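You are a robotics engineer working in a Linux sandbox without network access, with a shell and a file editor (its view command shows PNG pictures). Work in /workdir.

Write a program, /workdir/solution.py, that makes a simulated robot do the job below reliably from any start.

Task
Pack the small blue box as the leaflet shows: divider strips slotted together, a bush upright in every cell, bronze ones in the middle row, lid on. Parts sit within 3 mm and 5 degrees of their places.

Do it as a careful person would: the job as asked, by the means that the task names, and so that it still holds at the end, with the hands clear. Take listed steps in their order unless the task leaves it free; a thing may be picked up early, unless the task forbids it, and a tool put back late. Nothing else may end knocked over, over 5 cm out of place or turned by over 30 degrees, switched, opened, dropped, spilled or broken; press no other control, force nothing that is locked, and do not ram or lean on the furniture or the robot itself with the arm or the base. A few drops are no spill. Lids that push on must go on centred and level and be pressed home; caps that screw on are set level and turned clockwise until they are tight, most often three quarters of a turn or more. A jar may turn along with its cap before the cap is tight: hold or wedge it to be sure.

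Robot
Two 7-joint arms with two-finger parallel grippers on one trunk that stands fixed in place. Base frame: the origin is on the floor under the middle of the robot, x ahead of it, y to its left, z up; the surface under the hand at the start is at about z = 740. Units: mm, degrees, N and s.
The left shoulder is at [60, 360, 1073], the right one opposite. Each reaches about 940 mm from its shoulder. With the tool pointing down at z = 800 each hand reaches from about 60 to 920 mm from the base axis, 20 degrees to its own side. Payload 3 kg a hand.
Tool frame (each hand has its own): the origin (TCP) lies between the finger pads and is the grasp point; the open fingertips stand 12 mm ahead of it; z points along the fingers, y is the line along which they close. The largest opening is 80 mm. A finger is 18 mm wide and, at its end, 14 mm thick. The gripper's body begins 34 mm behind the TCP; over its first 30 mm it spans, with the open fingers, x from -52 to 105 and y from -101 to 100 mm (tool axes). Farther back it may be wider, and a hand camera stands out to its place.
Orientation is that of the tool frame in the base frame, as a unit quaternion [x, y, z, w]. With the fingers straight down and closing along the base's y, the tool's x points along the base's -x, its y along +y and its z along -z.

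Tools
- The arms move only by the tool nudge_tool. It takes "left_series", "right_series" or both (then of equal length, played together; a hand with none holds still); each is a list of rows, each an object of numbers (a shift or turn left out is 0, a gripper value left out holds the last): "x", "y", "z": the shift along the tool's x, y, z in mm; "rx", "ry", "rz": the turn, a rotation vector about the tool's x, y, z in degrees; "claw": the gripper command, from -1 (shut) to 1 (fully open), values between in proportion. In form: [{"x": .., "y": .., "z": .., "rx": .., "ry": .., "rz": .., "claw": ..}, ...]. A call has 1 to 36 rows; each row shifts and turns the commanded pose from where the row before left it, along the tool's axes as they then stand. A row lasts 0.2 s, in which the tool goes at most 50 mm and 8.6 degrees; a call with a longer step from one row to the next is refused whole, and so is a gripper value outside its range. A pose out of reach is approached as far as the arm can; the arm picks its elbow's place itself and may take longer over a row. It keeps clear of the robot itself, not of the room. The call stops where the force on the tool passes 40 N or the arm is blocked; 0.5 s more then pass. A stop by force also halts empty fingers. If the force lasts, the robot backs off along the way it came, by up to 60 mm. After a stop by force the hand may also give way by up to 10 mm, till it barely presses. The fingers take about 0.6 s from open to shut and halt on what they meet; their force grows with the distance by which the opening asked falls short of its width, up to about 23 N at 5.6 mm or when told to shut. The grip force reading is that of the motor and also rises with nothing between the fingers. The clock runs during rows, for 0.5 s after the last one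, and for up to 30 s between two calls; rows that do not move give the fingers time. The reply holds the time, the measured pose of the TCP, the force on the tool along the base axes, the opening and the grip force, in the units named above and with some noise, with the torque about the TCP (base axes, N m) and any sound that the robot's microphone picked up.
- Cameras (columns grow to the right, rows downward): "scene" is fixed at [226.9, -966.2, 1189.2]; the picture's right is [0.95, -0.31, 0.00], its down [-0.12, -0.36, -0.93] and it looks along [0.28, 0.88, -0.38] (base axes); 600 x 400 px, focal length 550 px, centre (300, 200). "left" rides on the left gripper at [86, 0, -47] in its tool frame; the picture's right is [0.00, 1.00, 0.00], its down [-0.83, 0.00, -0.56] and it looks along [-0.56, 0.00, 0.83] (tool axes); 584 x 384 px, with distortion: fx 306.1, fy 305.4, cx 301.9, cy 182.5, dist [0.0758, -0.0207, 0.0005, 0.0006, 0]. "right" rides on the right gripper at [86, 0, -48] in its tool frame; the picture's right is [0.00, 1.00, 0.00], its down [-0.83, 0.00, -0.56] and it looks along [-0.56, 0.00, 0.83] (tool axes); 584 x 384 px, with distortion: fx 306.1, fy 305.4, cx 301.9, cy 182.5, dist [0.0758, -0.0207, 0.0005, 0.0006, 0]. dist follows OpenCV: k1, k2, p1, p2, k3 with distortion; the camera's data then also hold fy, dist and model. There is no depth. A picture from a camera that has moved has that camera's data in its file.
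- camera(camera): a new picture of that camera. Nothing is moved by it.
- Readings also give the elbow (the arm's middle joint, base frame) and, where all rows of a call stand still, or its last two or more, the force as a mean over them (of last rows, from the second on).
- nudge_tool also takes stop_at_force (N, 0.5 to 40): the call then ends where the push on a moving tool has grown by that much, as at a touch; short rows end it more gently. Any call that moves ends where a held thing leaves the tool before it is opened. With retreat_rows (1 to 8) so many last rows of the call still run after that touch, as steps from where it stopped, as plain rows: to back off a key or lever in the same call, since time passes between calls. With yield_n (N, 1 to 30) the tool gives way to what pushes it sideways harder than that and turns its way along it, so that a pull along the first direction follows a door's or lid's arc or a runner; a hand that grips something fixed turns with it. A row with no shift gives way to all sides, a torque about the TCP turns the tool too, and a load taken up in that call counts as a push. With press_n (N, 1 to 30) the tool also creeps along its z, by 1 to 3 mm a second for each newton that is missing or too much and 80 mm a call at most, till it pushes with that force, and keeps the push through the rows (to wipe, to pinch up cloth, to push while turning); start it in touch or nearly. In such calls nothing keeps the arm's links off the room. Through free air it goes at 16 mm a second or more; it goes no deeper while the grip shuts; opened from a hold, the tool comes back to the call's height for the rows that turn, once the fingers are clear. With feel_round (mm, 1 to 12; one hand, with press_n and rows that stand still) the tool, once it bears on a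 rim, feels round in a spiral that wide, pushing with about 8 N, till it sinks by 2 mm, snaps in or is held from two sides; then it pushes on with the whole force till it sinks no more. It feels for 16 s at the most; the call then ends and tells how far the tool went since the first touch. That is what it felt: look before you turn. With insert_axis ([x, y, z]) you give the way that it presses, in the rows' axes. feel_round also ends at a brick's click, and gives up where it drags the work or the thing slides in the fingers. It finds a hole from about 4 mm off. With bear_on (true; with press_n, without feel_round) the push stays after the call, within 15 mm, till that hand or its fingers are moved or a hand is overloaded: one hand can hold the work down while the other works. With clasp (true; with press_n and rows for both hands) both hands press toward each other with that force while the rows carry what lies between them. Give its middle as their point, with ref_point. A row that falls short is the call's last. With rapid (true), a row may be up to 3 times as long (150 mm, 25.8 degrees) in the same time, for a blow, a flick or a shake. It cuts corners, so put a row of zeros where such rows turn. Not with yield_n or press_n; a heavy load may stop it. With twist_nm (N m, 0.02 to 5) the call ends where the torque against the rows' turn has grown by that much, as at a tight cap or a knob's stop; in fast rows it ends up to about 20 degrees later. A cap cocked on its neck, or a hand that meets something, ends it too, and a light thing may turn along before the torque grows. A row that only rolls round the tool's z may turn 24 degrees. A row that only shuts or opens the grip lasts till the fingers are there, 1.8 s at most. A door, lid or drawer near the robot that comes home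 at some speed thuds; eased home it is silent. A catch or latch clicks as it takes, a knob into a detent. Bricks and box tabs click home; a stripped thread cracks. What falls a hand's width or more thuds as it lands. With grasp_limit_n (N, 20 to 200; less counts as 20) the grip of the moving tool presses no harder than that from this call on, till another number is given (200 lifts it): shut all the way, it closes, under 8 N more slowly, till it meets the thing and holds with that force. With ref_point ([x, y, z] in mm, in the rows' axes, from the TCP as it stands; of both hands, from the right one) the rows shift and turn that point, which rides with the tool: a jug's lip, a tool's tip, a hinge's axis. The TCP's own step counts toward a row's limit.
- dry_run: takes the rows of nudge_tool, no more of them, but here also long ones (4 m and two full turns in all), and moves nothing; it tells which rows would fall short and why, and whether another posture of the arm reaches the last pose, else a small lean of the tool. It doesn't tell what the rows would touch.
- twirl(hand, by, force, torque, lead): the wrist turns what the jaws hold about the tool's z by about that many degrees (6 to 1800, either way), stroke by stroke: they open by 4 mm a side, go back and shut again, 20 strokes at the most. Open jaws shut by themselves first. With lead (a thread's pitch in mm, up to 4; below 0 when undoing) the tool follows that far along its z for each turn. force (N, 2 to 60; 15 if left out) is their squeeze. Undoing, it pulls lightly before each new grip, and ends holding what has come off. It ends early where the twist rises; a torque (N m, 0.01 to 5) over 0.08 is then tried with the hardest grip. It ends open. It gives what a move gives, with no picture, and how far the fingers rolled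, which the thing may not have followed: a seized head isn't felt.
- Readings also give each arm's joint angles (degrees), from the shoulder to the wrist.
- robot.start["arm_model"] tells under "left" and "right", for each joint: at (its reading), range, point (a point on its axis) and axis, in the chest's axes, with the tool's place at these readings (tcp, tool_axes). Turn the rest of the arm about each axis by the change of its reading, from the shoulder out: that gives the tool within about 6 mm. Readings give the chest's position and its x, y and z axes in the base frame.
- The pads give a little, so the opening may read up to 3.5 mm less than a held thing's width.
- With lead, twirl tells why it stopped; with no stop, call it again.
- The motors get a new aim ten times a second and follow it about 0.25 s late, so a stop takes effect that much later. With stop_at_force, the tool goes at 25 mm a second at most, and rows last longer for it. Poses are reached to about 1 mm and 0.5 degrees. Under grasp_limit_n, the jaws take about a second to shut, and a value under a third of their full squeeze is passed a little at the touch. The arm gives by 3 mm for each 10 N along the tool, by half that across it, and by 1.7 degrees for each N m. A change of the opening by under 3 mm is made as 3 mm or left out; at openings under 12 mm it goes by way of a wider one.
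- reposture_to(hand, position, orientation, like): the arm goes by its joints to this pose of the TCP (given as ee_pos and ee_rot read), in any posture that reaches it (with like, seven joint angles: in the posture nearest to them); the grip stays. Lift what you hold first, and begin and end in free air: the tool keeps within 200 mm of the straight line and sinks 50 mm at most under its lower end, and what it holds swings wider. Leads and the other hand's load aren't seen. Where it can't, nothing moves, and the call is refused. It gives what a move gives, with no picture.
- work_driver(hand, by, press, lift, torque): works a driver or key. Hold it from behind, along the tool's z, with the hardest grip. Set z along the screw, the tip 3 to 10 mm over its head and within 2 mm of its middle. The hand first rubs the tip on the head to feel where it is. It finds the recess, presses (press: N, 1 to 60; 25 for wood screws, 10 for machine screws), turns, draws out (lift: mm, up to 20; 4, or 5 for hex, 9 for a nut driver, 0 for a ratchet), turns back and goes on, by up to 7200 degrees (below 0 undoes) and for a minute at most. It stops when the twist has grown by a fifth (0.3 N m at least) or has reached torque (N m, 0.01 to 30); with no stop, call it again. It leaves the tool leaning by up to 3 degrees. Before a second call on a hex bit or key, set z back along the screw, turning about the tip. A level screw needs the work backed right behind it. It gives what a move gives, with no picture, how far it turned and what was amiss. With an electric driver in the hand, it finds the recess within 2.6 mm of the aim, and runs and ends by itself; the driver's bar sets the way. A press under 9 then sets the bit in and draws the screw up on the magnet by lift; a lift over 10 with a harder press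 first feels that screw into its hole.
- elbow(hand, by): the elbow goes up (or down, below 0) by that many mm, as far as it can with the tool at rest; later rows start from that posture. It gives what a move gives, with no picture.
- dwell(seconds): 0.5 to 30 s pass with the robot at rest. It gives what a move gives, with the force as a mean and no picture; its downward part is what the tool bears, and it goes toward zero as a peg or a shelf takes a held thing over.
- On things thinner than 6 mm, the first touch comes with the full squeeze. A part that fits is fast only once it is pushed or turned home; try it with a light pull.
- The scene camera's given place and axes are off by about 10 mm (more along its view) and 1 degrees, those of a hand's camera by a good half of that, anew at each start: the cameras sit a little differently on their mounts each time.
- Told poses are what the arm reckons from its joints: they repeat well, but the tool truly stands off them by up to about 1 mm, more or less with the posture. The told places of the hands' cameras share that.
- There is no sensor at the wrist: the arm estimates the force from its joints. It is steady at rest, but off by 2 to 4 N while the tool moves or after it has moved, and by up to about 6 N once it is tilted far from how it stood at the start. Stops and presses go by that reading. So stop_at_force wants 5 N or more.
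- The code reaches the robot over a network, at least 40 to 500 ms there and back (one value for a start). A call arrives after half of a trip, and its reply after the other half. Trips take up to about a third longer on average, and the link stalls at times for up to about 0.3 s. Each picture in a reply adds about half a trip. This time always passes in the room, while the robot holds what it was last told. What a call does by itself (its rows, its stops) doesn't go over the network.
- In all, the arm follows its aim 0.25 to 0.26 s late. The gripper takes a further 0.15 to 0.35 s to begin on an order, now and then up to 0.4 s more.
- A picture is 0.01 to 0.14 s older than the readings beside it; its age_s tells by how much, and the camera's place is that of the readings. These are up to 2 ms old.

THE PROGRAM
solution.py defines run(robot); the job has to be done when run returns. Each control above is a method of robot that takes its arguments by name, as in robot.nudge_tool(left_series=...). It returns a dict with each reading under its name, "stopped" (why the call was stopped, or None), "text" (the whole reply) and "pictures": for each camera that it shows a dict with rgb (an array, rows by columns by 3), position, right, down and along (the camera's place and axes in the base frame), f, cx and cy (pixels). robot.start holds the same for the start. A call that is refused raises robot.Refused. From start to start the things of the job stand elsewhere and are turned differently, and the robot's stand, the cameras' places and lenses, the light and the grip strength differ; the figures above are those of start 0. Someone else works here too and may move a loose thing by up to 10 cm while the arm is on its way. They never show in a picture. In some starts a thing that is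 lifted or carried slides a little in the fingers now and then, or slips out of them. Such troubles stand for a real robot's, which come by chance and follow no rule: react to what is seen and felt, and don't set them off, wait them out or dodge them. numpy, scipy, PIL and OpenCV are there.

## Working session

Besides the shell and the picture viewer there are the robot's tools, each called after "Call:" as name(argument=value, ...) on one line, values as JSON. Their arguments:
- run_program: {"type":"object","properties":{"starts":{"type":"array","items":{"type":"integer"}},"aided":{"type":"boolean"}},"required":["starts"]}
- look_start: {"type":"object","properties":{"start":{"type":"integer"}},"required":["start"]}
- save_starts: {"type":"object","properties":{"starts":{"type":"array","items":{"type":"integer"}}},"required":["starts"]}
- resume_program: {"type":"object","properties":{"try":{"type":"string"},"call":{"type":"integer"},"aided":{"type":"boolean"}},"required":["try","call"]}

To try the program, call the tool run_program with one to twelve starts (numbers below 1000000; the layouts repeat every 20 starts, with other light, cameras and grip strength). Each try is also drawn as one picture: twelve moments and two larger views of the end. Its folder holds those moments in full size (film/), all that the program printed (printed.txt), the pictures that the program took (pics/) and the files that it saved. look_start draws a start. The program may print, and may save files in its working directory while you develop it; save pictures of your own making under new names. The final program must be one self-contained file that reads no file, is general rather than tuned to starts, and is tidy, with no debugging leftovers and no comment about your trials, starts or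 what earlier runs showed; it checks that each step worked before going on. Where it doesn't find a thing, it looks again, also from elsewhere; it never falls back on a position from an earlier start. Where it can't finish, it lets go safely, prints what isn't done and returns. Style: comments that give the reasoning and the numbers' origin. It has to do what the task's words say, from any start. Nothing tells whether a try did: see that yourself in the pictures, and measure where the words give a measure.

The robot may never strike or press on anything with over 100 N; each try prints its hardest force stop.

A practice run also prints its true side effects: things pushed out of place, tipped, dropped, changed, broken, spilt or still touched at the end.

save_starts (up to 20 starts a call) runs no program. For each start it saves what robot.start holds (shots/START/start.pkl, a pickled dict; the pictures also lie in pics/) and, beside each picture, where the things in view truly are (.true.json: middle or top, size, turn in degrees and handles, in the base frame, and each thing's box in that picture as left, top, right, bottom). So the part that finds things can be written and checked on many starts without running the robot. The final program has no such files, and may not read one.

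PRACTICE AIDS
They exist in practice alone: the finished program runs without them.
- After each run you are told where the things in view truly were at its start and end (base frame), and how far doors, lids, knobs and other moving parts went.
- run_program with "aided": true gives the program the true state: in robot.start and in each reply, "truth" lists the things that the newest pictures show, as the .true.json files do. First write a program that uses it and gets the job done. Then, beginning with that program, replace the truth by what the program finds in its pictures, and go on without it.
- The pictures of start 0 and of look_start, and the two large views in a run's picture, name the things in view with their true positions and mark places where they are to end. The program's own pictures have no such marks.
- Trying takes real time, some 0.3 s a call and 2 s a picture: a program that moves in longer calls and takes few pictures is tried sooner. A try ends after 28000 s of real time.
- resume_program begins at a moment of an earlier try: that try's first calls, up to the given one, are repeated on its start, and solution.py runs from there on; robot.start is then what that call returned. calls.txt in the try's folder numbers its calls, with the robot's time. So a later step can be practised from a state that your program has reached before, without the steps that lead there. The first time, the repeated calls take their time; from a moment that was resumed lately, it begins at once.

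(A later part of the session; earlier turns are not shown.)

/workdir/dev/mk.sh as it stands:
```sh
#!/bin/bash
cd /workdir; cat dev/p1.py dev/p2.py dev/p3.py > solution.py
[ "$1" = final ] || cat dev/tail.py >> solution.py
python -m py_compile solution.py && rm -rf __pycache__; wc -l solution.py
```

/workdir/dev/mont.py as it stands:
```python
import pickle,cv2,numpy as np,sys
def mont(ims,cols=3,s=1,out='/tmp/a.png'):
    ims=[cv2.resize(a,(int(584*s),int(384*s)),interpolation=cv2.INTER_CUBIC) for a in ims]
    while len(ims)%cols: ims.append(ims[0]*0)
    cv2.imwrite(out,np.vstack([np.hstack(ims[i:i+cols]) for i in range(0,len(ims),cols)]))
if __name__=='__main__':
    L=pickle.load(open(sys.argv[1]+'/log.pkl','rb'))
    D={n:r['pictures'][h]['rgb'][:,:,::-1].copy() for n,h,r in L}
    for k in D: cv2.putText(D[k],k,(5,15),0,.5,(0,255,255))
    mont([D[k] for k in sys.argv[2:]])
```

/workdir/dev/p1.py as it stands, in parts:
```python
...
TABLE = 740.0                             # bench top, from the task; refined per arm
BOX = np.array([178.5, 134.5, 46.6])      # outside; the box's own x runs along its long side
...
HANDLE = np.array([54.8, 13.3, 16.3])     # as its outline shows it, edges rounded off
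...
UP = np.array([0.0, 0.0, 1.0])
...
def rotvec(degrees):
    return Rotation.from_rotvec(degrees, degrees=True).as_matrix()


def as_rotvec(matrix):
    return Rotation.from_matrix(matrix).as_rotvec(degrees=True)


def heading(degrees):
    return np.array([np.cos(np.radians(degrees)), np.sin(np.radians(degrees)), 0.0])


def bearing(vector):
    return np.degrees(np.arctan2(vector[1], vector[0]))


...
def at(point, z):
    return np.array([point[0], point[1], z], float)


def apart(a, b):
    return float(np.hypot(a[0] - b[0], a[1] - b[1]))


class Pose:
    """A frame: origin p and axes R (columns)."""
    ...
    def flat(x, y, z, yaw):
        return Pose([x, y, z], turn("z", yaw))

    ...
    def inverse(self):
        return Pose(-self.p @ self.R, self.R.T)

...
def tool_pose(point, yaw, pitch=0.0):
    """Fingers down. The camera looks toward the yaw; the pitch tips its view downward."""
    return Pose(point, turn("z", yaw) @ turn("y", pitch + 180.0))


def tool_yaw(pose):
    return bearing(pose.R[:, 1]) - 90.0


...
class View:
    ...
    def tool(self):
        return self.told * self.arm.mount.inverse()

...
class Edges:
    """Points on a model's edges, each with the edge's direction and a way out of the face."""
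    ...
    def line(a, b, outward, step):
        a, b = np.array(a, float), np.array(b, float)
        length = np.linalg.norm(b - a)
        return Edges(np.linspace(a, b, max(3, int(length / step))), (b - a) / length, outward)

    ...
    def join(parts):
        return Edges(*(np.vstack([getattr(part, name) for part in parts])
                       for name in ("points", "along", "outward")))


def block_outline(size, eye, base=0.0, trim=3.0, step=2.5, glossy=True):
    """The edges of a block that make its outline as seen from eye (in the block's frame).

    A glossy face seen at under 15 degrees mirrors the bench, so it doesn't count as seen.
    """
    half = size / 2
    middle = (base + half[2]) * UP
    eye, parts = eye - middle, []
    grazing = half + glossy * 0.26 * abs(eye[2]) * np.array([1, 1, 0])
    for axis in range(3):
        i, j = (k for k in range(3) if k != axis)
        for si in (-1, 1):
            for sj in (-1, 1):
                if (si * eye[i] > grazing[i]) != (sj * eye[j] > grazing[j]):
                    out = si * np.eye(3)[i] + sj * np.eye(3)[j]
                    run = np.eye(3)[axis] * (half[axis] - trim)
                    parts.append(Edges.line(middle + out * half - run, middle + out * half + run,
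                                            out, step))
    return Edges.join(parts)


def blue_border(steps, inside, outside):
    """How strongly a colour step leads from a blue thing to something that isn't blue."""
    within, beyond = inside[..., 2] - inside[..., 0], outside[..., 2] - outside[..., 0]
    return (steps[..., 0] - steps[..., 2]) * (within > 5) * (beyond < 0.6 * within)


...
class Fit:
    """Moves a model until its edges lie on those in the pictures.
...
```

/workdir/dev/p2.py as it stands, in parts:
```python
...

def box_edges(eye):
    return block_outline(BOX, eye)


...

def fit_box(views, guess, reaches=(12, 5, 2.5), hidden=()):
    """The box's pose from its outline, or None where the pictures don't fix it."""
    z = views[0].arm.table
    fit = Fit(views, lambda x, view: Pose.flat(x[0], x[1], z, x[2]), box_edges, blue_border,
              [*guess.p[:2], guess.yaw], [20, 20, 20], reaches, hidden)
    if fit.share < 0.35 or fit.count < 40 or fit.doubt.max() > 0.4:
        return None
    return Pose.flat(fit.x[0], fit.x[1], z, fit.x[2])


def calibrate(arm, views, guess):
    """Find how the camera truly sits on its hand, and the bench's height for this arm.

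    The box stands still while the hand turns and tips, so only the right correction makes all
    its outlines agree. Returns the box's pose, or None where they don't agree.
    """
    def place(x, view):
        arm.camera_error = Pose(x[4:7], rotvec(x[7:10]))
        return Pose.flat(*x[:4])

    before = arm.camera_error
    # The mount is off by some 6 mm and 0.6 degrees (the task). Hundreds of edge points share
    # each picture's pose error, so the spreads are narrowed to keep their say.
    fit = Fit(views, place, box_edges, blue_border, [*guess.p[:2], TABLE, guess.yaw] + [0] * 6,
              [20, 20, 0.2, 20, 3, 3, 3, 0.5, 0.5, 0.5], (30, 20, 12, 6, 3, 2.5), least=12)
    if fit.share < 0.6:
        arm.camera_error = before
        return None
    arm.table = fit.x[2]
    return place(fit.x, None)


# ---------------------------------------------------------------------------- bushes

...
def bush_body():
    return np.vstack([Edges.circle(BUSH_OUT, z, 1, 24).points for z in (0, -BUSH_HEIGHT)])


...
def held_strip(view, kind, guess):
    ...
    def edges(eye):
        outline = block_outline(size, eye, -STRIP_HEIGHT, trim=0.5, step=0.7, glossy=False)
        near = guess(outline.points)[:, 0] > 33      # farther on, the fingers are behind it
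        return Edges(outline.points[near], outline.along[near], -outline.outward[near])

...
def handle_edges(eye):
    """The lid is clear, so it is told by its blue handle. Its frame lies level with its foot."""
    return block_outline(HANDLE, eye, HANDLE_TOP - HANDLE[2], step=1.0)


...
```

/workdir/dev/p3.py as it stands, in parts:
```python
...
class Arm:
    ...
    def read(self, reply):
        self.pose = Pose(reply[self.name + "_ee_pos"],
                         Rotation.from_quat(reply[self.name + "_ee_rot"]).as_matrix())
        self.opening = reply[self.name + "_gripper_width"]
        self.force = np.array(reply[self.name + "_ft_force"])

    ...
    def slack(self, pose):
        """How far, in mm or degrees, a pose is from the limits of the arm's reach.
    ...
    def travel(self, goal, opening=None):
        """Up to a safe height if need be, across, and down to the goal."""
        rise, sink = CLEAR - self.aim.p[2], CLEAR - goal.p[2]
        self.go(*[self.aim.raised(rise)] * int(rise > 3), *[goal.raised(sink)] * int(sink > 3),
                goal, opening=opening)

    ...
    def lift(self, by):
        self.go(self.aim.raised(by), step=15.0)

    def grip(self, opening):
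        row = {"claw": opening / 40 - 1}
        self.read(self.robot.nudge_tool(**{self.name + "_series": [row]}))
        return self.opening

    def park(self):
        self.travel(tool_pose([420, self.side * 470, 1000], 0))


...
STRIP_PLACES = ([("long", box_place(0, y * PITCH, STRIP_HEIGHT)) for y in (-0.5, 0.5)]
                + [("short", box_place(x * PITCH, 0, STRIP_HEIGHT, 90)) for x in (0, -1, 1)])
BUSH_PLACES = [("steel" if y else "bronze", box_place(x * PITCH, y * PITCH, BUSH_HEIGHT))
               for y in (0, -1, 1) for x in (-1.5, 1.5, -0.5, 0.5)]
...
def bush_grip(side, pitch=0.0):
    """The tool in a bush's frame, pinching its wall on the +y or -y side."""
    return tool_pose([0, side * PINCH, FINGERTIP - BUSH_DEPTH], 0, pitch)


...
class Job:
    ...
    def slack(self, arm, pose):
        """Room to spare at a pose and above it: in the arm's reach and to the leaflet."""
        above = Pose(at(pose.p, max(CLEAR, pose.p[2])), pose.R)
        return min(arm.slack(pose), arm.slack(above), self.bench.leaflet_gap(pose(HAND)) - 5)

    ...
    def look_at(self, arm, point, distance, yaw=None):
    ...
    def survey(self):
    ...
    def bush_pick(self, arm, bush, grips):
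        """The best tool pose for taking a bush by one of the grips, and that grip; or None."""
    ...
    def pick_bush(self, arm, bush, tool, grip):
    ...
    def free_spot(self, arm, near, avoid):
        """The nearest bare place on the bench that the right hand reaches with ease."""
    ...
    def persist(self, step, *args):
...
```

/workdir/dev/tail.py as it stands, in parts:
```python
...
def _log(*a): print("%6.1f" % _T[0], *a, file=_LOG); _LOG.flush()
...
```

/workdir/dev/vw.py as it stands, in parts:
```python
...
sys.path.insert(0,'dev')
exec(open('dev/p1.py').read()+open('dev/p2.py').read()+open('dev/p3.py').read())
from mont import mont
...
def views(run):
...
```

View /tmp/a.png

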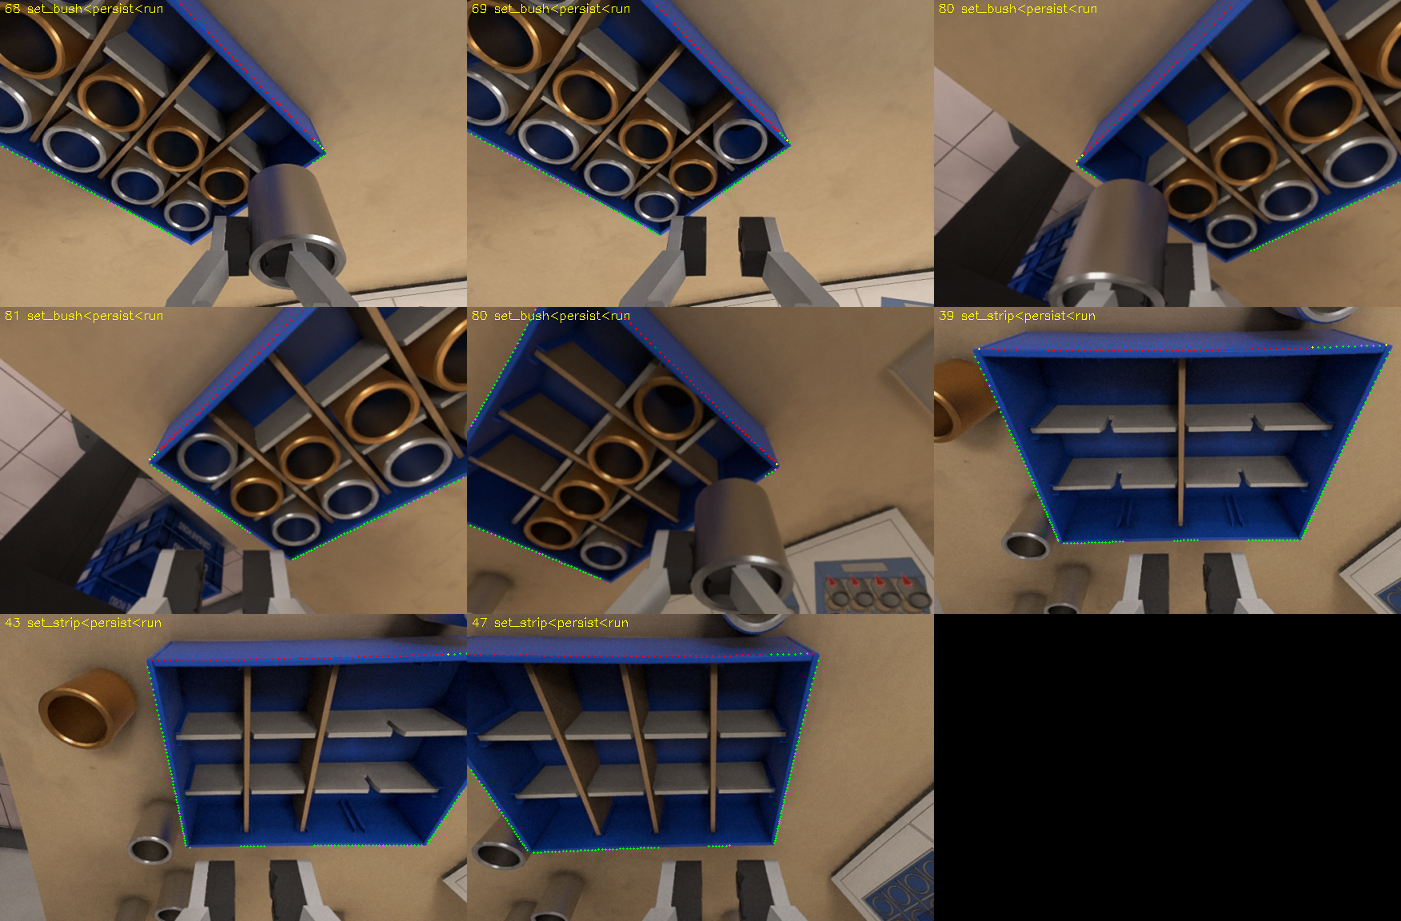

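```bash
cd /workdir; for f in runs/00[5-8]_start*/log.txt; do grep -B3 "held thing left" $f | grep -v "stops so far" | sed -e 's/ F \[.* q \[[^]]*\]//' | cut -c1-130 | sed "s|^|${f:5:11} |" | tail -8; done | grep -v "lower<" | cut -c1-120 | head -40; python dev/t13.py 2>&1 | tail -12 | cut -c1-200; cat dev/t13.py | head -30
```

```text
007_start0/  505.4   R grip<pick_bush<set_bush 1 [ 694.4 -247.7  784.5] w 6.2 F [1.  0.8 2.1] 
007_start0/  507.1   R lift<pick_bush<set_bush 4 [ 694.4 -248.5  815. ] w 6.2 F [ 0.8 -0.1 -1.6] 
007_start0/  509.0   R travel<set_bush<persist 12 [ 609.8 -102.4  852.5] w 0.0 F [1.  0.7 0.5] stopped in row 7 (right h
007_start0/  509.0      >> stopped in row 7 (right hand): the held thing left the tool; the commanded pose is now the me
007_start1/  552.8   R travel<set_bush<persist 12 [ 740.2 -292.   850.4] w 0.0 F [-3.1 -1.2 -1.2] stopped in row 3 (righ
007_start1/  552.8      >> stopped in row 3 (right hand): the held thing left the tool; the commanded pose is now the me
007_start1/ --
007_start1/  661.2   R grip<pick_bush<set_bush 1 [ 502.  -504.3  785.7] w 6.1 F [-0.8  0.  -0.1] 
007_start1/  662.9   R lift<pick_bush<set_bush 4 [ 501.8 -504.7  815.4] w 6.1 F [-0.4  0.8 -3.1] 
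007_start1/  665.1   R travel<set_bush<persist 14 [ 493.6 -297.9  852.5] w 0.0 F [ 0.  -0.6 -2.5] stopped in row 7 (righ
007_start1/  665.1      >> stopped in row 7 (right hand): the held thing left the tool; the commanded pose is now the me
007_start2/  439.3   R grip<pick_bush<set_bush 1 [ 814.6 -352.7  784.5] w 5.8 F [-0.8  3.7  2.3] 
007_start2/  441.0   R lift<pick_bush<set_bush 4 [ 814.2 -352.5  814.2] w 5.8 F [-0.4  3.5 -3.3] 
007_start2/  442.7   R travel<set_bush<persist 29 [ 801.6 -334.3  850. ] w 0.0 F [ 2.2  1.3 -0.4] stopped in row 4 (righ
007_start2/  442.7      >> stopped in row 4 (right hand): the held thing left the tool; the commanded pose is now the me
007_start3/  346.1   R grip<pick_bush<set_bush 1 [ 619.  -216.2  785.5] w 5.8 F [-0.7 -1.5  0.6] 
007_start3/  347.6   R lift<pick_bush<set_bush 4 [ 618.5 -216.4  815.1] w 5.8 F [ 0.7 -0.8 -2.3] 
007_start3/  348.8   R travel<set_bush<persist 19 [ 625.6 -205.9  850.3] w 0.0 F [ 0.5 -1.3  0.1] stopped in row 4 (righ
007_start3/  348.8      >> stopped in row 4 (right hand): the held thing left the tool; the commanded pose is now the me
008_start10  396.0   R grip<pick_bush<set_bush 1 [ 430.8 -428.8  773. ] w 6.5 
008_start10  397.3   R lift<pick_bush<set_bush 4 [ 430.9 -428.9  803.2] w 6.5 
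008_start10  399.3   R travel<set_bush<persist 13 [ 425.3 -252.   851. ] w 0.0 STOP
008_start10  399.3      >> stopped in row 8 (right hand): the held thing left the tool; the commanded pose is now the me
008_start5/  379.7   R lift<pick_bush<set_bush 4 [ 553.8 -281.5  803. ] w 6.3 
008_start5/  383.7   R travel<set_bush<persist 19 [627.6 -16.8 851.5] w 0.0 STOP
008_start5/  383.7      >> stopped in row 17 (right hand): the held thing left the tool; the commanded pose is now the m
008_start5/ --
008_start5/  518.6   R grip<pick_bush<set_bush 1 [ 772.6 -425.8  774.2] w 6.3 
008_start5/  520.3   R lift<pick_bush<set_bush 4 [ 772.  -425.7  804.1] w 6.3 
008_start5/  522.8   R travel<set_bush<persist 30 [ 757.7 -325.2  850.7] w 0.0 STOP
008_start5/  522.8      >> stopped in row 9 (right hand): the held thing left the tool; the commanded pose is now the me
Traceback (most recent call last):
  File "/workdir/dev/t13.py", line 37, in <module>
    e=np.vstack([np.array(a)-np.mean(a,0) for k,a in D.items() if k[0]==n and len(a)>2]); b=np.vstack([np.array(a)-np.r_[np.mean(a,0)[:2],0,0] for k,a in E.items() if k[0]==n])
ValueError: need at least one array to concatenate
exec(open('dev/vw.py').read())
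import collections
def lighter_inside(steps,inside,outside): return -steps.max(-1) if 0 else -steps.mean(-1)
INNER=lambda r: Edges.circle(r,0,-1)
def m_cur(v,g,z):
    size=200/np.linalg.norm(v.camera.p-at(g,z))
    f=Fit([v],lambda x,_:Pose.flat(x[0],x[1],z,0),lambda e:RIM_EDGES,any_border,g,[10,10],(max(4,4*size),max(2.5,2*size),2),snug=max(1.,size)); return f.x
def m_in(v,g,z):
    size=200/np.linalg.norm(v.camera.p-at(g,z))
    f=Fit([v],lambda x,_:Pose([x[0],x[1],z],np.diag([1+x[2]/14,1+x[2]/14,1])),lambda e:INNER(14.3),darker_outside,[*g,0],[10,10,.5],(max(4,4*size),max(2.5,2*size)),snug=max(1.,size)); return f.x[:2]
def m_cen(v,g,z):
    G=Grid(g-26,g+26.1,.5); im,seen=v.rectified(G.points(z)); im=np.log(im.mean(-1)+10)
    a=np.radians(np.arange(0,360,5)); 
    def sc(c):
        def ring(r):
            q=[(c[0]+r*np.cos(a)-G.low[0])/.5,(c[1]+r*np.sin(a)-G.low[1])/.5]; return map_coordinates(im,q,order=1)
        rim=np.mean([ring(r) for r in(14.5,15.25,16,16.75,17.5)],0); 
        return (np.tanh((rim-np.mean([ring(r) for r in(12.5,13.3)],0))/1.)+np.tanh(np.abs(rim-np.mean([ring(r) for r in(18.7,19.5)],0))/1.)).mean()
    from scipy.optimize import minimize
    return minimize(lambda c:-sc(c),g,method='Nelder-Mead',options=dict(xatol=.05,fatol=1e-3,initial_simplex=[g,g+[1,0],g+[0,1]])).x
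D=collections.defaultdict(list); E=collections.defaultdict(list)
for r in sys.argv[1:]:
    for v in views(r):
        if not v.who.startswith(('set_bush','pick_bush')) or v.opening<10: continue
        inbox=v.who.startswith('set_'); z=v.arm.table+40+3.5*inbox
        T=v.truth[0]; box=fit_box([v],Pose.flat(*T['centre'],T['yaw'])) if inbox else None
        if inbox and box is None: continue
        c=v.tool.p[:2]; G=Grid(c-70,c+70,1.5); sc=ring_score(v,G,z); sm=gaussian_filter(sc,1.); pk=(sc>.85)&(sm>=maximum_filter(sm,15))
        for g in G.xy[pk]:
            t=min([t for t in v.truth if 'bush' in t['name']],key=lambda t:apart(t['centre'],g))
```

```bash
cd /workdir; grep -A2 "!!!" runs/008_start5/log.txt runs/008_start10/log.txt | grep "LOOK\|!!!" | cut -c1-120; cat > /tmp/q.py <<'E'
exec(open('dev/vw.py').read())
import glob
for d in sorted(glob.glob('runs/00[78]_start*')):
    r=d[5:]; V=views(r); seen=set()
    for v in V:
        for t in v.truth:
            if 'bush' in t['name'] and 5<t['tilt']<175:
                k=(tuple(np.round(np.array(t['centre'])/4)),)
                if k not in seen: seen.add(k); print(r,v.i,v.who[:20],v.t,t)
E
python /tmp/q.py | cut -c1-230
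```

```text
runs/008_start5/log.txt: 383.7 !!! Setback the right arm was stopped on its way
runs/008_start5/log.txt- 383.7 LOOK 59 right persist<run<run
runs/008_start5/log.txt: 522.8 !!! Setback the right arm was stopped on its way
runs/008_start5/log.txt- 522.8 LOOK 83 right persist<run<run
runs/008_start10/log.txt: 199.6 !!! Setback a bush isn't where it was
runs/008_start10/log.txt- 199.6 LOOK 44 right persist<run<run
runs/008_start10/log.txt: 399.3 !!! Setback the right arm was stopped on its way
runs/008_start10/log.txt- 399.3 LOOK 80 right persist<run<run
007_start0 83 persist<run<run 509.0 {'name': 'steel bush', 'centre': [629.0, -136.0, 758.0], 'size': [36.0, 36.0, 40.0], 'yaw': 26.0, 'tilt': 90, 'foot_top_z': [734.0, 782.0]}
007_start1 77 persist<run<run 468.9 {'name': 'steel bush', 'centre': [644.0, -275.0, 758.0], 'size': [36.0, 36.0, 40.0], 'yaw': 48.0, 'tilt': 90, 'foot_top_z': [736.0, 780.0]}
008_start5 83 persist<run<run 522.8 {'name': 'steel bush', 'centre': [751.0, -336.0, 758.0], 'size': [36.0, 36.0, 40.0], 'yaw': 4.0, 'tilt': 90, 'foot_top_z': [733.0, 783.0]}
008_start5 102 pick_bush<set_bush<s 639.7 {'name': 'steel bush', 'centre': [747.0, -335.0, 758.0], 'size': [36.0, 36.0, 40.0], 'yaw': 0.0, 'tilt': 90, 'foot_top_z': [733.0, 783.0]}
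```

```bash
cd /workdir; python dev/vw.py 008_5:59,83,84,94,102 007_0:83,84 007_1:77,78
```

```text
(no output)
```

View /tmp/a.png

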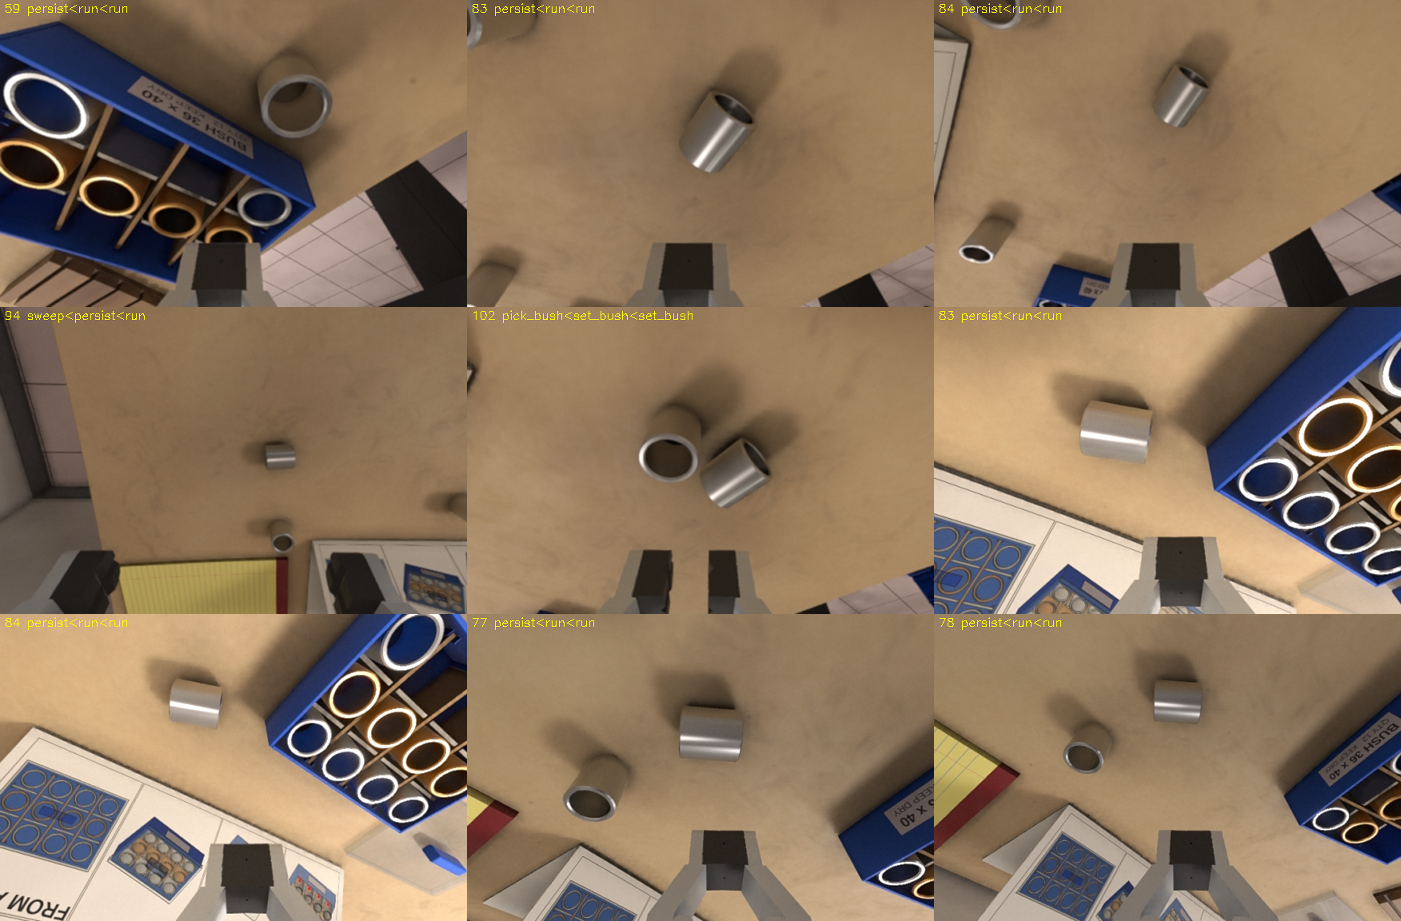

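```bash
cd /workdir; python - <<'E'
import re
p=open('dev/p1.py').read()
old=p[p.index('def block_outline'):p.index('def blue_border')]
new='''def block_outline(size, eye, base=0.0, trim=3.0, step=2.5, grazing=(0.0,)):
    """The edges of a block that make its outline as seen from eye (in the block's frame).

    A side face counts as seen from a certain slope on; grazing lists the slopes to allow for.
    """
    half = size / 2
    middle = (base + half[2]) * UP
    eye, parts = eye - middle, []
    limits = [half + slope * abs(eye[2]) * np.array([1, 1, 0]) for slope in grazing]
    for axis in range(3):
        i, j = (k for k in range(3) if k != axis)
        for si in (-1, 1):
            for sj in (-1, 1):
                if any((si * eye[i] > limit[i]) != (sj * eye[j] > limit[j]) for limit in limits):
                    out = si * np.eye(3)[i] + sj * np.eye(3)[j]
                    run = np.eye(3)[axis] * (half[axis] - trim)
                    parts.append(Edges.line(middle + out * half - run, middle + out * half + run,
                                            out, step))
    return Edges.join(parts)


'''
p=p.replace(old,new); open('dev/p1.py','w').write(p)
p=open('dev/p2.py').read()
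p=p.replace('''def box_edges(eye):
    return block_outline(BOX, eye)
''','''# Seen at under 15 degrees, a glossy blue face may mirror the bench and pass for it.
MIRRORING = np.tan(np.radians(15))


def box_edges(eye):
    return block_outline(BOX, eye, grazing=(0.0, MIRRORING))
''')
old=p[p.index('def fit_box'):p.index('def calibrate')]
new='''def fit_box(views, guess, reaches=(12, 5, 2.5), hidden=()):
    """The box's pose from its outline, or None where the pictures don't fix it.

    Its height is left a little free, since the arm's error changes with its posture.
    """
    fit = Fit(views, lambda x, _: Pose.flat(*x), box_edges, blue_border,
              [*guess.p[:2], views[0].arm.table, guess.yaw], [20, 20, 1, 20], reaches, hidden)
    if fit.share < 0.4 or fit.count < 40 or fit.doubt.max() > 0.9:
        return None
    return Pose.flat(*fit.x)


'''
p=p.replace(old,new).replace(', step=0.7, glossy=False)',', step=0.7)').replace('HANDLE_TOP - HANDLE[2], step=1.0)','HANDLE_TOP - HANDLE[2], step=1.0, grazing=(MIRRORING,))')
open('dev/p2.py','w').write(p)
E
cat > /tmp/q.py <<'E'
exec(open('dev/vw.py').read())
rng=np.random.default_rng(0)
for r in (0,1,4,5,6,7,9,10):
    V=views('008_start%d'%r); rows=[]; bad=0
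    for v in V:
        if v.who.startswith(('set_bush','set_strip','set_lid')):
            b=[t for t in v.truth if 'small' in t['name']]
            if not b or (v.who.startswith('set_lid') and apart(v.tool.p,b[0]['centre'])>30): continue
            c=b[0]['centre']; yaw=b[0]['yaw']
            hid=[]
            if 4<v.opening<10:
                hid=[(v.tool*bush_grip(s).inverse())(bush_body()) for s in(-1,1)]
            elif v.opening<4 or v.who.startswith('set_lid'): continue
            f=fit_box([v],Pose.flat(c[0],c[1],740,yaw),hidden=hid)
            g=fit_box([v],Pose.flat(c[0]+rng.normal()*2.5,c[1]+rng.normal()*2.5,740,yaw+rng.normal()),hidden=hid)
            if f is None or g is None: bad+=1; continue
            rows.append([v.arm.name=='right',f.p[0]-c[0],f.p[1]-c[1],f.p[2]-v.arm.table,np.linalg.norm(f.p-g.p)])
    rows=np.array(rows)
    for h in(0,1):
        R=rows[rows[:,0]==h][:,1:]
        if len(R): print(r,'LR'[h],len(R),'mean',R[:,:3].mean(0),'sd',R[:,:3].std(0),'max start dependence %.2f'%R[:,3].max(),bad)
    for h in ('left','right'):
        C=[v for v in V if v.arm.name==h and v.who.startswith(('calibrate<survey','sweep<survey'))]; a=C[0].arm; e0=a.camera_error
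        for v in C: v.arm=a
        T=C[-1].truth[0]; a.camera_error=Pose(np.zeros(3),np.eye(3)); calibrate(a,C,Pose.flat(T['centre'][0]+5,T['centre'][1]-5,740,T['yaw']+2)); d=e0.inverse()*a.camera_error
        print('   cal change',d.p,as_rotvec(d.R),end='')
    print()
E
python /tmp/q.py
```

```text
0 L 5 mean [-0.08 -0.9  -0.24] sd [0.23 0.38 0.04] max start dependence 4.84 0
0 R 24 mean [0.22 0.5  0.62] sd [0.17 0.19 0.35] max start dependence 4.35 0
   cal change [-0.24 -0.17 -0.14] [-0.03  0.05  0.01]   cal change [ 0.01  0.02 -0.08] [ 0.   -0.    0.02]
1 L 5 mean [-1.42 -0.11 -0.26] sd [0.47 0.24 0.13] max start dependence 1.50 1
1 R 23 mean [ 0.   -0.21 -0.18] sd [0.24 0.25 0.19] max start dependence 0.03 1
   cal change [ 0.01  0.1  -0.09] [ 0.02 -0.01 -0.  ]   cal change [-0.05  0.07 -0.08] [ 0.01  0.01 -0.  ]
4 L 5 mean [ 0.58 -0.2   0.02] sd [0.38 0.35 0.18] max start dependence 5.00 0
4 R 15 mean [ 0.17 -1.24 -1.32] sd [0.25 0.2  0.2 ] max start dependence 11.32 0
   cal change [ 0.35  0.07 -0.15] [-0.02 -0.12  0.14]   cal change [-0.02  0.13 -0.11] [ 0.04 -0.    0.  ]
5 L 4 mean [-0.73  0.48 -0.03] sd [0.59 0.05 0.16] max start dependence 0.03 1
5 R 22 mean [ 0.86 -0.56 -0.01] sd [0.14 0.21 0.14] max start dependence 13.18 1
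   cal change [0.02 0.01 0.02] [ 0.01 -0.01  0.01]   cal change [-0.02 -0.03 -0.05] [-0.01  0.01 -0.01]
6 L 5 mean [ 1.27 -0.34 -0.04] sd [0.49 0.3  0.22] max start dependence 0.00 0
6 R 11 mean [ 0.15 -0.04  2.06] sd [0.16 0.25 0.1 ] max start dependence 0.01 0
   cal change [-0.95 -0.65 -0.1 ] [-0.15  0.3  -0.28]   cal change [ 0.06  0.04 -0.13] [ 0.05 -0.02  0.02]
7 L 5 mean [-0.27 -1.   -0.05] sd [0.37 0.27 0.14] max start dependence 0.00 0
   cal change [ 0.05 -0.11  0.17] [-0.02 -0.01  0.02]   cal change [ 7.51 -3.37 18.54] [-0.47 -0.29 -0.23]
9 L 5 mean [-0.26  0.4  -0.08] sd [0.37 0.23 0.19] max start dependence 6.76 0
9 R 22 mean [ 0.63 -0.02 -0.06] sd [0.29 0.33 0.1 ] max start dependence 11.49 0
   cal change [ 0.1  -0.38 -0.16] [-0.02 -0.    0.06]   cal change [ 0.03  0.12 -0.18] [ 0.03 -0.01  0.  ]
10 L 5 mean [-0.25 -0.94 -0.17] sd [0.66 0.41 0.12] max start dependence 1.58 0
10 R 24 mean [-0.6   0.71  0.2 ] sd [0.19 0.19 0.26] max start dependence 3.86 0
   cal change [-0.01  0.05 -0.12] [0.01 0.   0.  ]   cal change [ 0.07 -0.05 -0.06] [-0.01 -0.02 -0.01]
```

```bash
cd /workdir; python - <<'E'
p=open('dev/p2.py').read()
old=p[p.index('def fit_box'):p.index('# ---------------------------------------------------------------------------- bushes')]
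new='''def best_fit(make, guess, radius):
    """The best of the fits that start at a guess and round it; a near-perfect one will do."""
    fits = []
    for shift in [np.zeros(3)] + [radius * heading(d) for d in range(0, 360, 60)]:
        fits.append(make(guess.p + shift))
        if fits[-1].share > 0.9 and fits[-1].count > 80:
            break
    return max(fits, key=lambda fit: fit.count)


def fit_box(views, guess, hidden=()):
    """The box's pose from its outline, or None where the pictures don't fix it.

    Its height is left a little free, since the arm's error changes with its posture.
    """
    def make(start):
        return Fit(views, lambda x, _: Pose.flat(*x), box_edges, blue_border,
                   [*start[:2], views[0].arm.table, guess.yaw], [20, 20, 1, 20], (20, 10, 5, 2.5),
                   hidden)

    fit = best_fit(make, guess, 6)
    if fit.share < 0.6 or fit.count < 40 or fit.doubt.max() > 0.9:
        return None
    return Pose.flat(*fit.x)


def calibrate(arm, views, guess):
    """Find how the camera truly sits on its hand, and the bench's height for this arm.

    The box stands still while the hand turns and tips, so only the right correction makes all
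    its outlines agree. Returns the box's pose, or None where they don't agree.
    """
    def place(x, _):
        arm.camera_error = Pose(x[4:7], rotvec(x[7:10]))
        return Pose.flat(*x[:4])

    def make(start):
        # The mount is off by some 6 mm and 0.6 degrees (the task). Hundreds of edge points
        # share each picture's pose error, so the spreads are narrowed to keep their say.
        return Fit(views, place, box_edges, blue_border, [*start[:2], TABLE, guess.yaw] + [0] * 6,
                   [20, 20, 0.2, 20, 3, 3, 3, 0.5, 0.5, 0.5], (40, 30, 30, 20, 12, 6, 3, 2.5),
                   least=12)

    before = arm.camera_error
    fit = best_fit(make, guess, 10)
    if fit.share < 0.6:
        arm.camera_error = before
        return None
    arm.table = fit.x[2]
    return place(fit.x, None)


'''
p=p.replace(old,new); open('dev/p2.py','w').write(p)
E
cat > /tmp/q.py <<'E'
exec(open('dev/vw.py').read())
rng=np.random.default_rng(0)
_bf=best_fit; SH=[]
def best_fit(*a):
    f=_bf(*a); SH.append(f.share); return f
for r in ('008_start0','008_start1','008_start4','008_start5','008_start6','008_start7','008_start9','008_start10','007_start2','007_start3'):
    V=views(r); rows=[]; bad=0; sh=[]
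    for v in V:
        if v.who.startswith(('set_bush','set_strip')):
            b=[t for t in v.truth if 'small' in t['name']]
            if not b: continue
            c=b[0]['centre']; yaw=b[0]['yaw']
            hid=[]
            if 4<v.opening<10:
                hid=[(v.tool*bush_grip(s).inverse())(bush_body()) for s in(-1,1)]
            elif v.opening<4: continue
            f=fit_box([v],Pose.flat(c[0],c[1],740,yaw),hidden=hid); sh.append(SH[-1])
            g=fit_box([v],Pose.flat(c[0]+rng.normal()*3.5,c[1]+rng.normal()*3.5,740,yaw+rng.normal()*1.5),hidden=hid)
            if f is None or g is None: bad+=1; continue
            rows.append([np.linalg.norm(f.p-g.p)])
    print(r,len(rows),'max dep %.2f'%np.max(rows),'bad',bad,'min share %.2f'%min(sh),end=' ')
    for h in ('left','right'):
        C=[v for v in V if v.arm.name==h and v.who.startswith(('calibrate<survey','sweep<survey'))]; a=C[0].arm; e0=a.camera_error
        for v in C: v.arm=a
        T=C[-1].truth[0]; a.camera_error=Pose(np.zeros(3),np.eye(3)); t=time.time(); calibrate(a,C,Pose.flat(T['centre'][0]+8,T['centre'][1]-8,740,T['yaw']+3)); d=e0.inverse()*a.camera_error
        print('| cal %.2f mm share %.2f %.1fs'%(np.linalg.norm(d.p),SH[-1],time.time()-t),end=' ')
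    print()
E
python /tmp/q.py
```

```text
008_start0 29 max dep 0.49 bad 0 min share 0.68 | cal 0.33 mm share 0.82 4.7s | cal 0.08 mm share 0.83 4.8s 
008_start1 29 max dep 0.01 bad 0 min share 0.71 | cal 0.14 mm share 0.93 0.6s | cal 0.12 mm share 0.98 0.7s 
008_start4 20 max dep 0.09 bad 0 min share 0.71 | cal 0.39 mm share 0.89 4.7s | cal 0.17 mm share 0.95 0.7s 
008_start5 27 max dep 13.18 bad 0 min share 0.70 | cal 0.03 mm share 0.99 0.6s | cal 0.05 mm share 0.89 4.1s 
008_start6 16 max dep 0.00 bad 0 min share 0.75 | cal 1.16 mm share 0.93 0.6s | cal 0.15 mm share 0.86 4.3s 
008_start7 5 max dep 0.00 bad 0 min share 0.99 | cal 0.21 mm share 0.89 4.3s | cal 20.29 mm share 0.85 4.0s 
008_start9 27 max dep 0.01 bad 0 min share 0.70 | cal 0.43 mm share 0.98 0.4s | cal 0.22 mm share 0.98 0.6s 
008_start10 29 max dep 0.13 bad 0 min share 0.74 | cal 0.13 mm share 0.91 0.6s | cal 0.11 mm share 0.87 4.2s 
007_start2 27 max dep 0.00 bad 0 min share 0.77 | cal 0.27 mm share 0.88 4.6s | cal 0.09 mm share 0.92 0.6s 
007_start3 16 max dep 0.00 bad 0 min share 0.83 | cal 0.96 mm share 0.94 0.4s | cal 0.30 mm share 0.94 0.6s 
```

```bash
cd /workdir; python - <<'E'
p=open('dev/p3.py').read()
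p=p.replace("tool_pose([420, self.side * 470, 1000], 0)","tool_pose([580, self.side * 480, 1000], 0)")
p=p.replace('''        self.read(self.robot.nudge_tool(**{self.name + "_series": [row]}))
        return self.opening''','''        for _ in range(3):
            reply = self.robot.nudge_tool(**{self.name + "_series": [row]})
            self.read(reply)
            if not reply["stopped"]:
                break
            self.aim = self.pose
        return self.opening''')
open('dev/p3.py','w').write(p)
E
cat > dev/x_drop.py <<'E'

def _exp(self):
    self.survey()
    self.persist(self.bring_box_near)
    for kind, place in STRIP_PLACES: self.persist(self.set_strip, kind, place)
    rng = np.random.default_rng(int(self.box.p[0] * 100))
    arm = self.right
    for kind, place in BUSH_PLACES[:rng.choice([1, 4, 5, 6, 7])]:
        if any(b.kind == kind for b in self.bushes): self.persist(self.set_bush, kind, place)
    def drop_views(point, dist):
        ahead = bearing(point - arm.shoulder) + 45
        for swing in (-120, -40, 40, 120):
            self.look_at(arm, point, dist, ahead + swing)
    n = 0
    for bush in sorted(self.bushes, key=lambda b: rng.random()):
        if n >= 5: break
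        bush = min(self.bushes, key=lambda b: apart(b.middle, bush.middle))
        pick = self.bush_pick(arm, bush, [bush_grip(-1), bush_grip(1)])
        if pick is None: continue
        try: self.pick_bush(arm, bush, *pick)
        except Setback: arm.lift(60); continue
        if n < 3: aim = self.box([(-55, 55, 0)[n] + rng.uniform(-25, 25), rng.uniform(-55, 55), 0])
        else: aim = list(self.free_spot(arm, np.array([560, -330]), [self.box]))[int(rng.integers(20))]
        way = heading(bearing(aim - arm.aim.p))
        start = tool_pose(at(aim - way * 110, 838 if n < 3 else 870), tool_yaw(arm.aim) + rng.uniform(-20, 20), 0 if n < 3 else 35)
        if self.slack(arm, start) < 0: start = tool_pose(start.p, bearing(start.p - arm.shoulder), 0 if n < 3 else -20)
        try:
            arm.travel(start)
            d = start.R.T @ way * 20
            rows = [dict(x=float(d[0]), y=float(d[1]), z=float(d[2])) for _ in range(7)]; rows[3]["claw"] = 10 / 40 - 1
            arm.read(arm.robot.nudge_tool(right_series=rows)); arm.aim = arm.pose
        except Setback: arm.aim = arm.pose
        arm.lift(50); arm.grip(80)
        _log("DROP", n, aim)
        if n >= 2: drop_views(at(self.box.p, TABLE + 40) if n == 2 else at(aim, TABLE + 20), 190)
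        n += 1
    arm.travel(tool_pose([600, -100, 900], 0))
    arm.read(arm.robot.elbow(hand="right", by=300))
    arm.read(arm.robot.elbow(hand="right", by=-150)); arm.aim = arm.pose
    arm.travel(tool_pose([380, -450, 900], 0)); arm.travel(tool_pose([600, -400, 950], 0))
    try: arm.read(arm.robot.reposture_to(hand="right", position=[580, -480, 1000], orientation=[0, 1, 0, 0], like=[-13, 15, 0, 110, 0, 55, -13]))
    except arm.robot.Refused as e: _log("REFUSED", e)
Job.run = _exp
E
dev/mk.sh; cat dev/x_drop.py >> solution.py; python -m py_compile solution.py
```

```text
1444 solution.py
```

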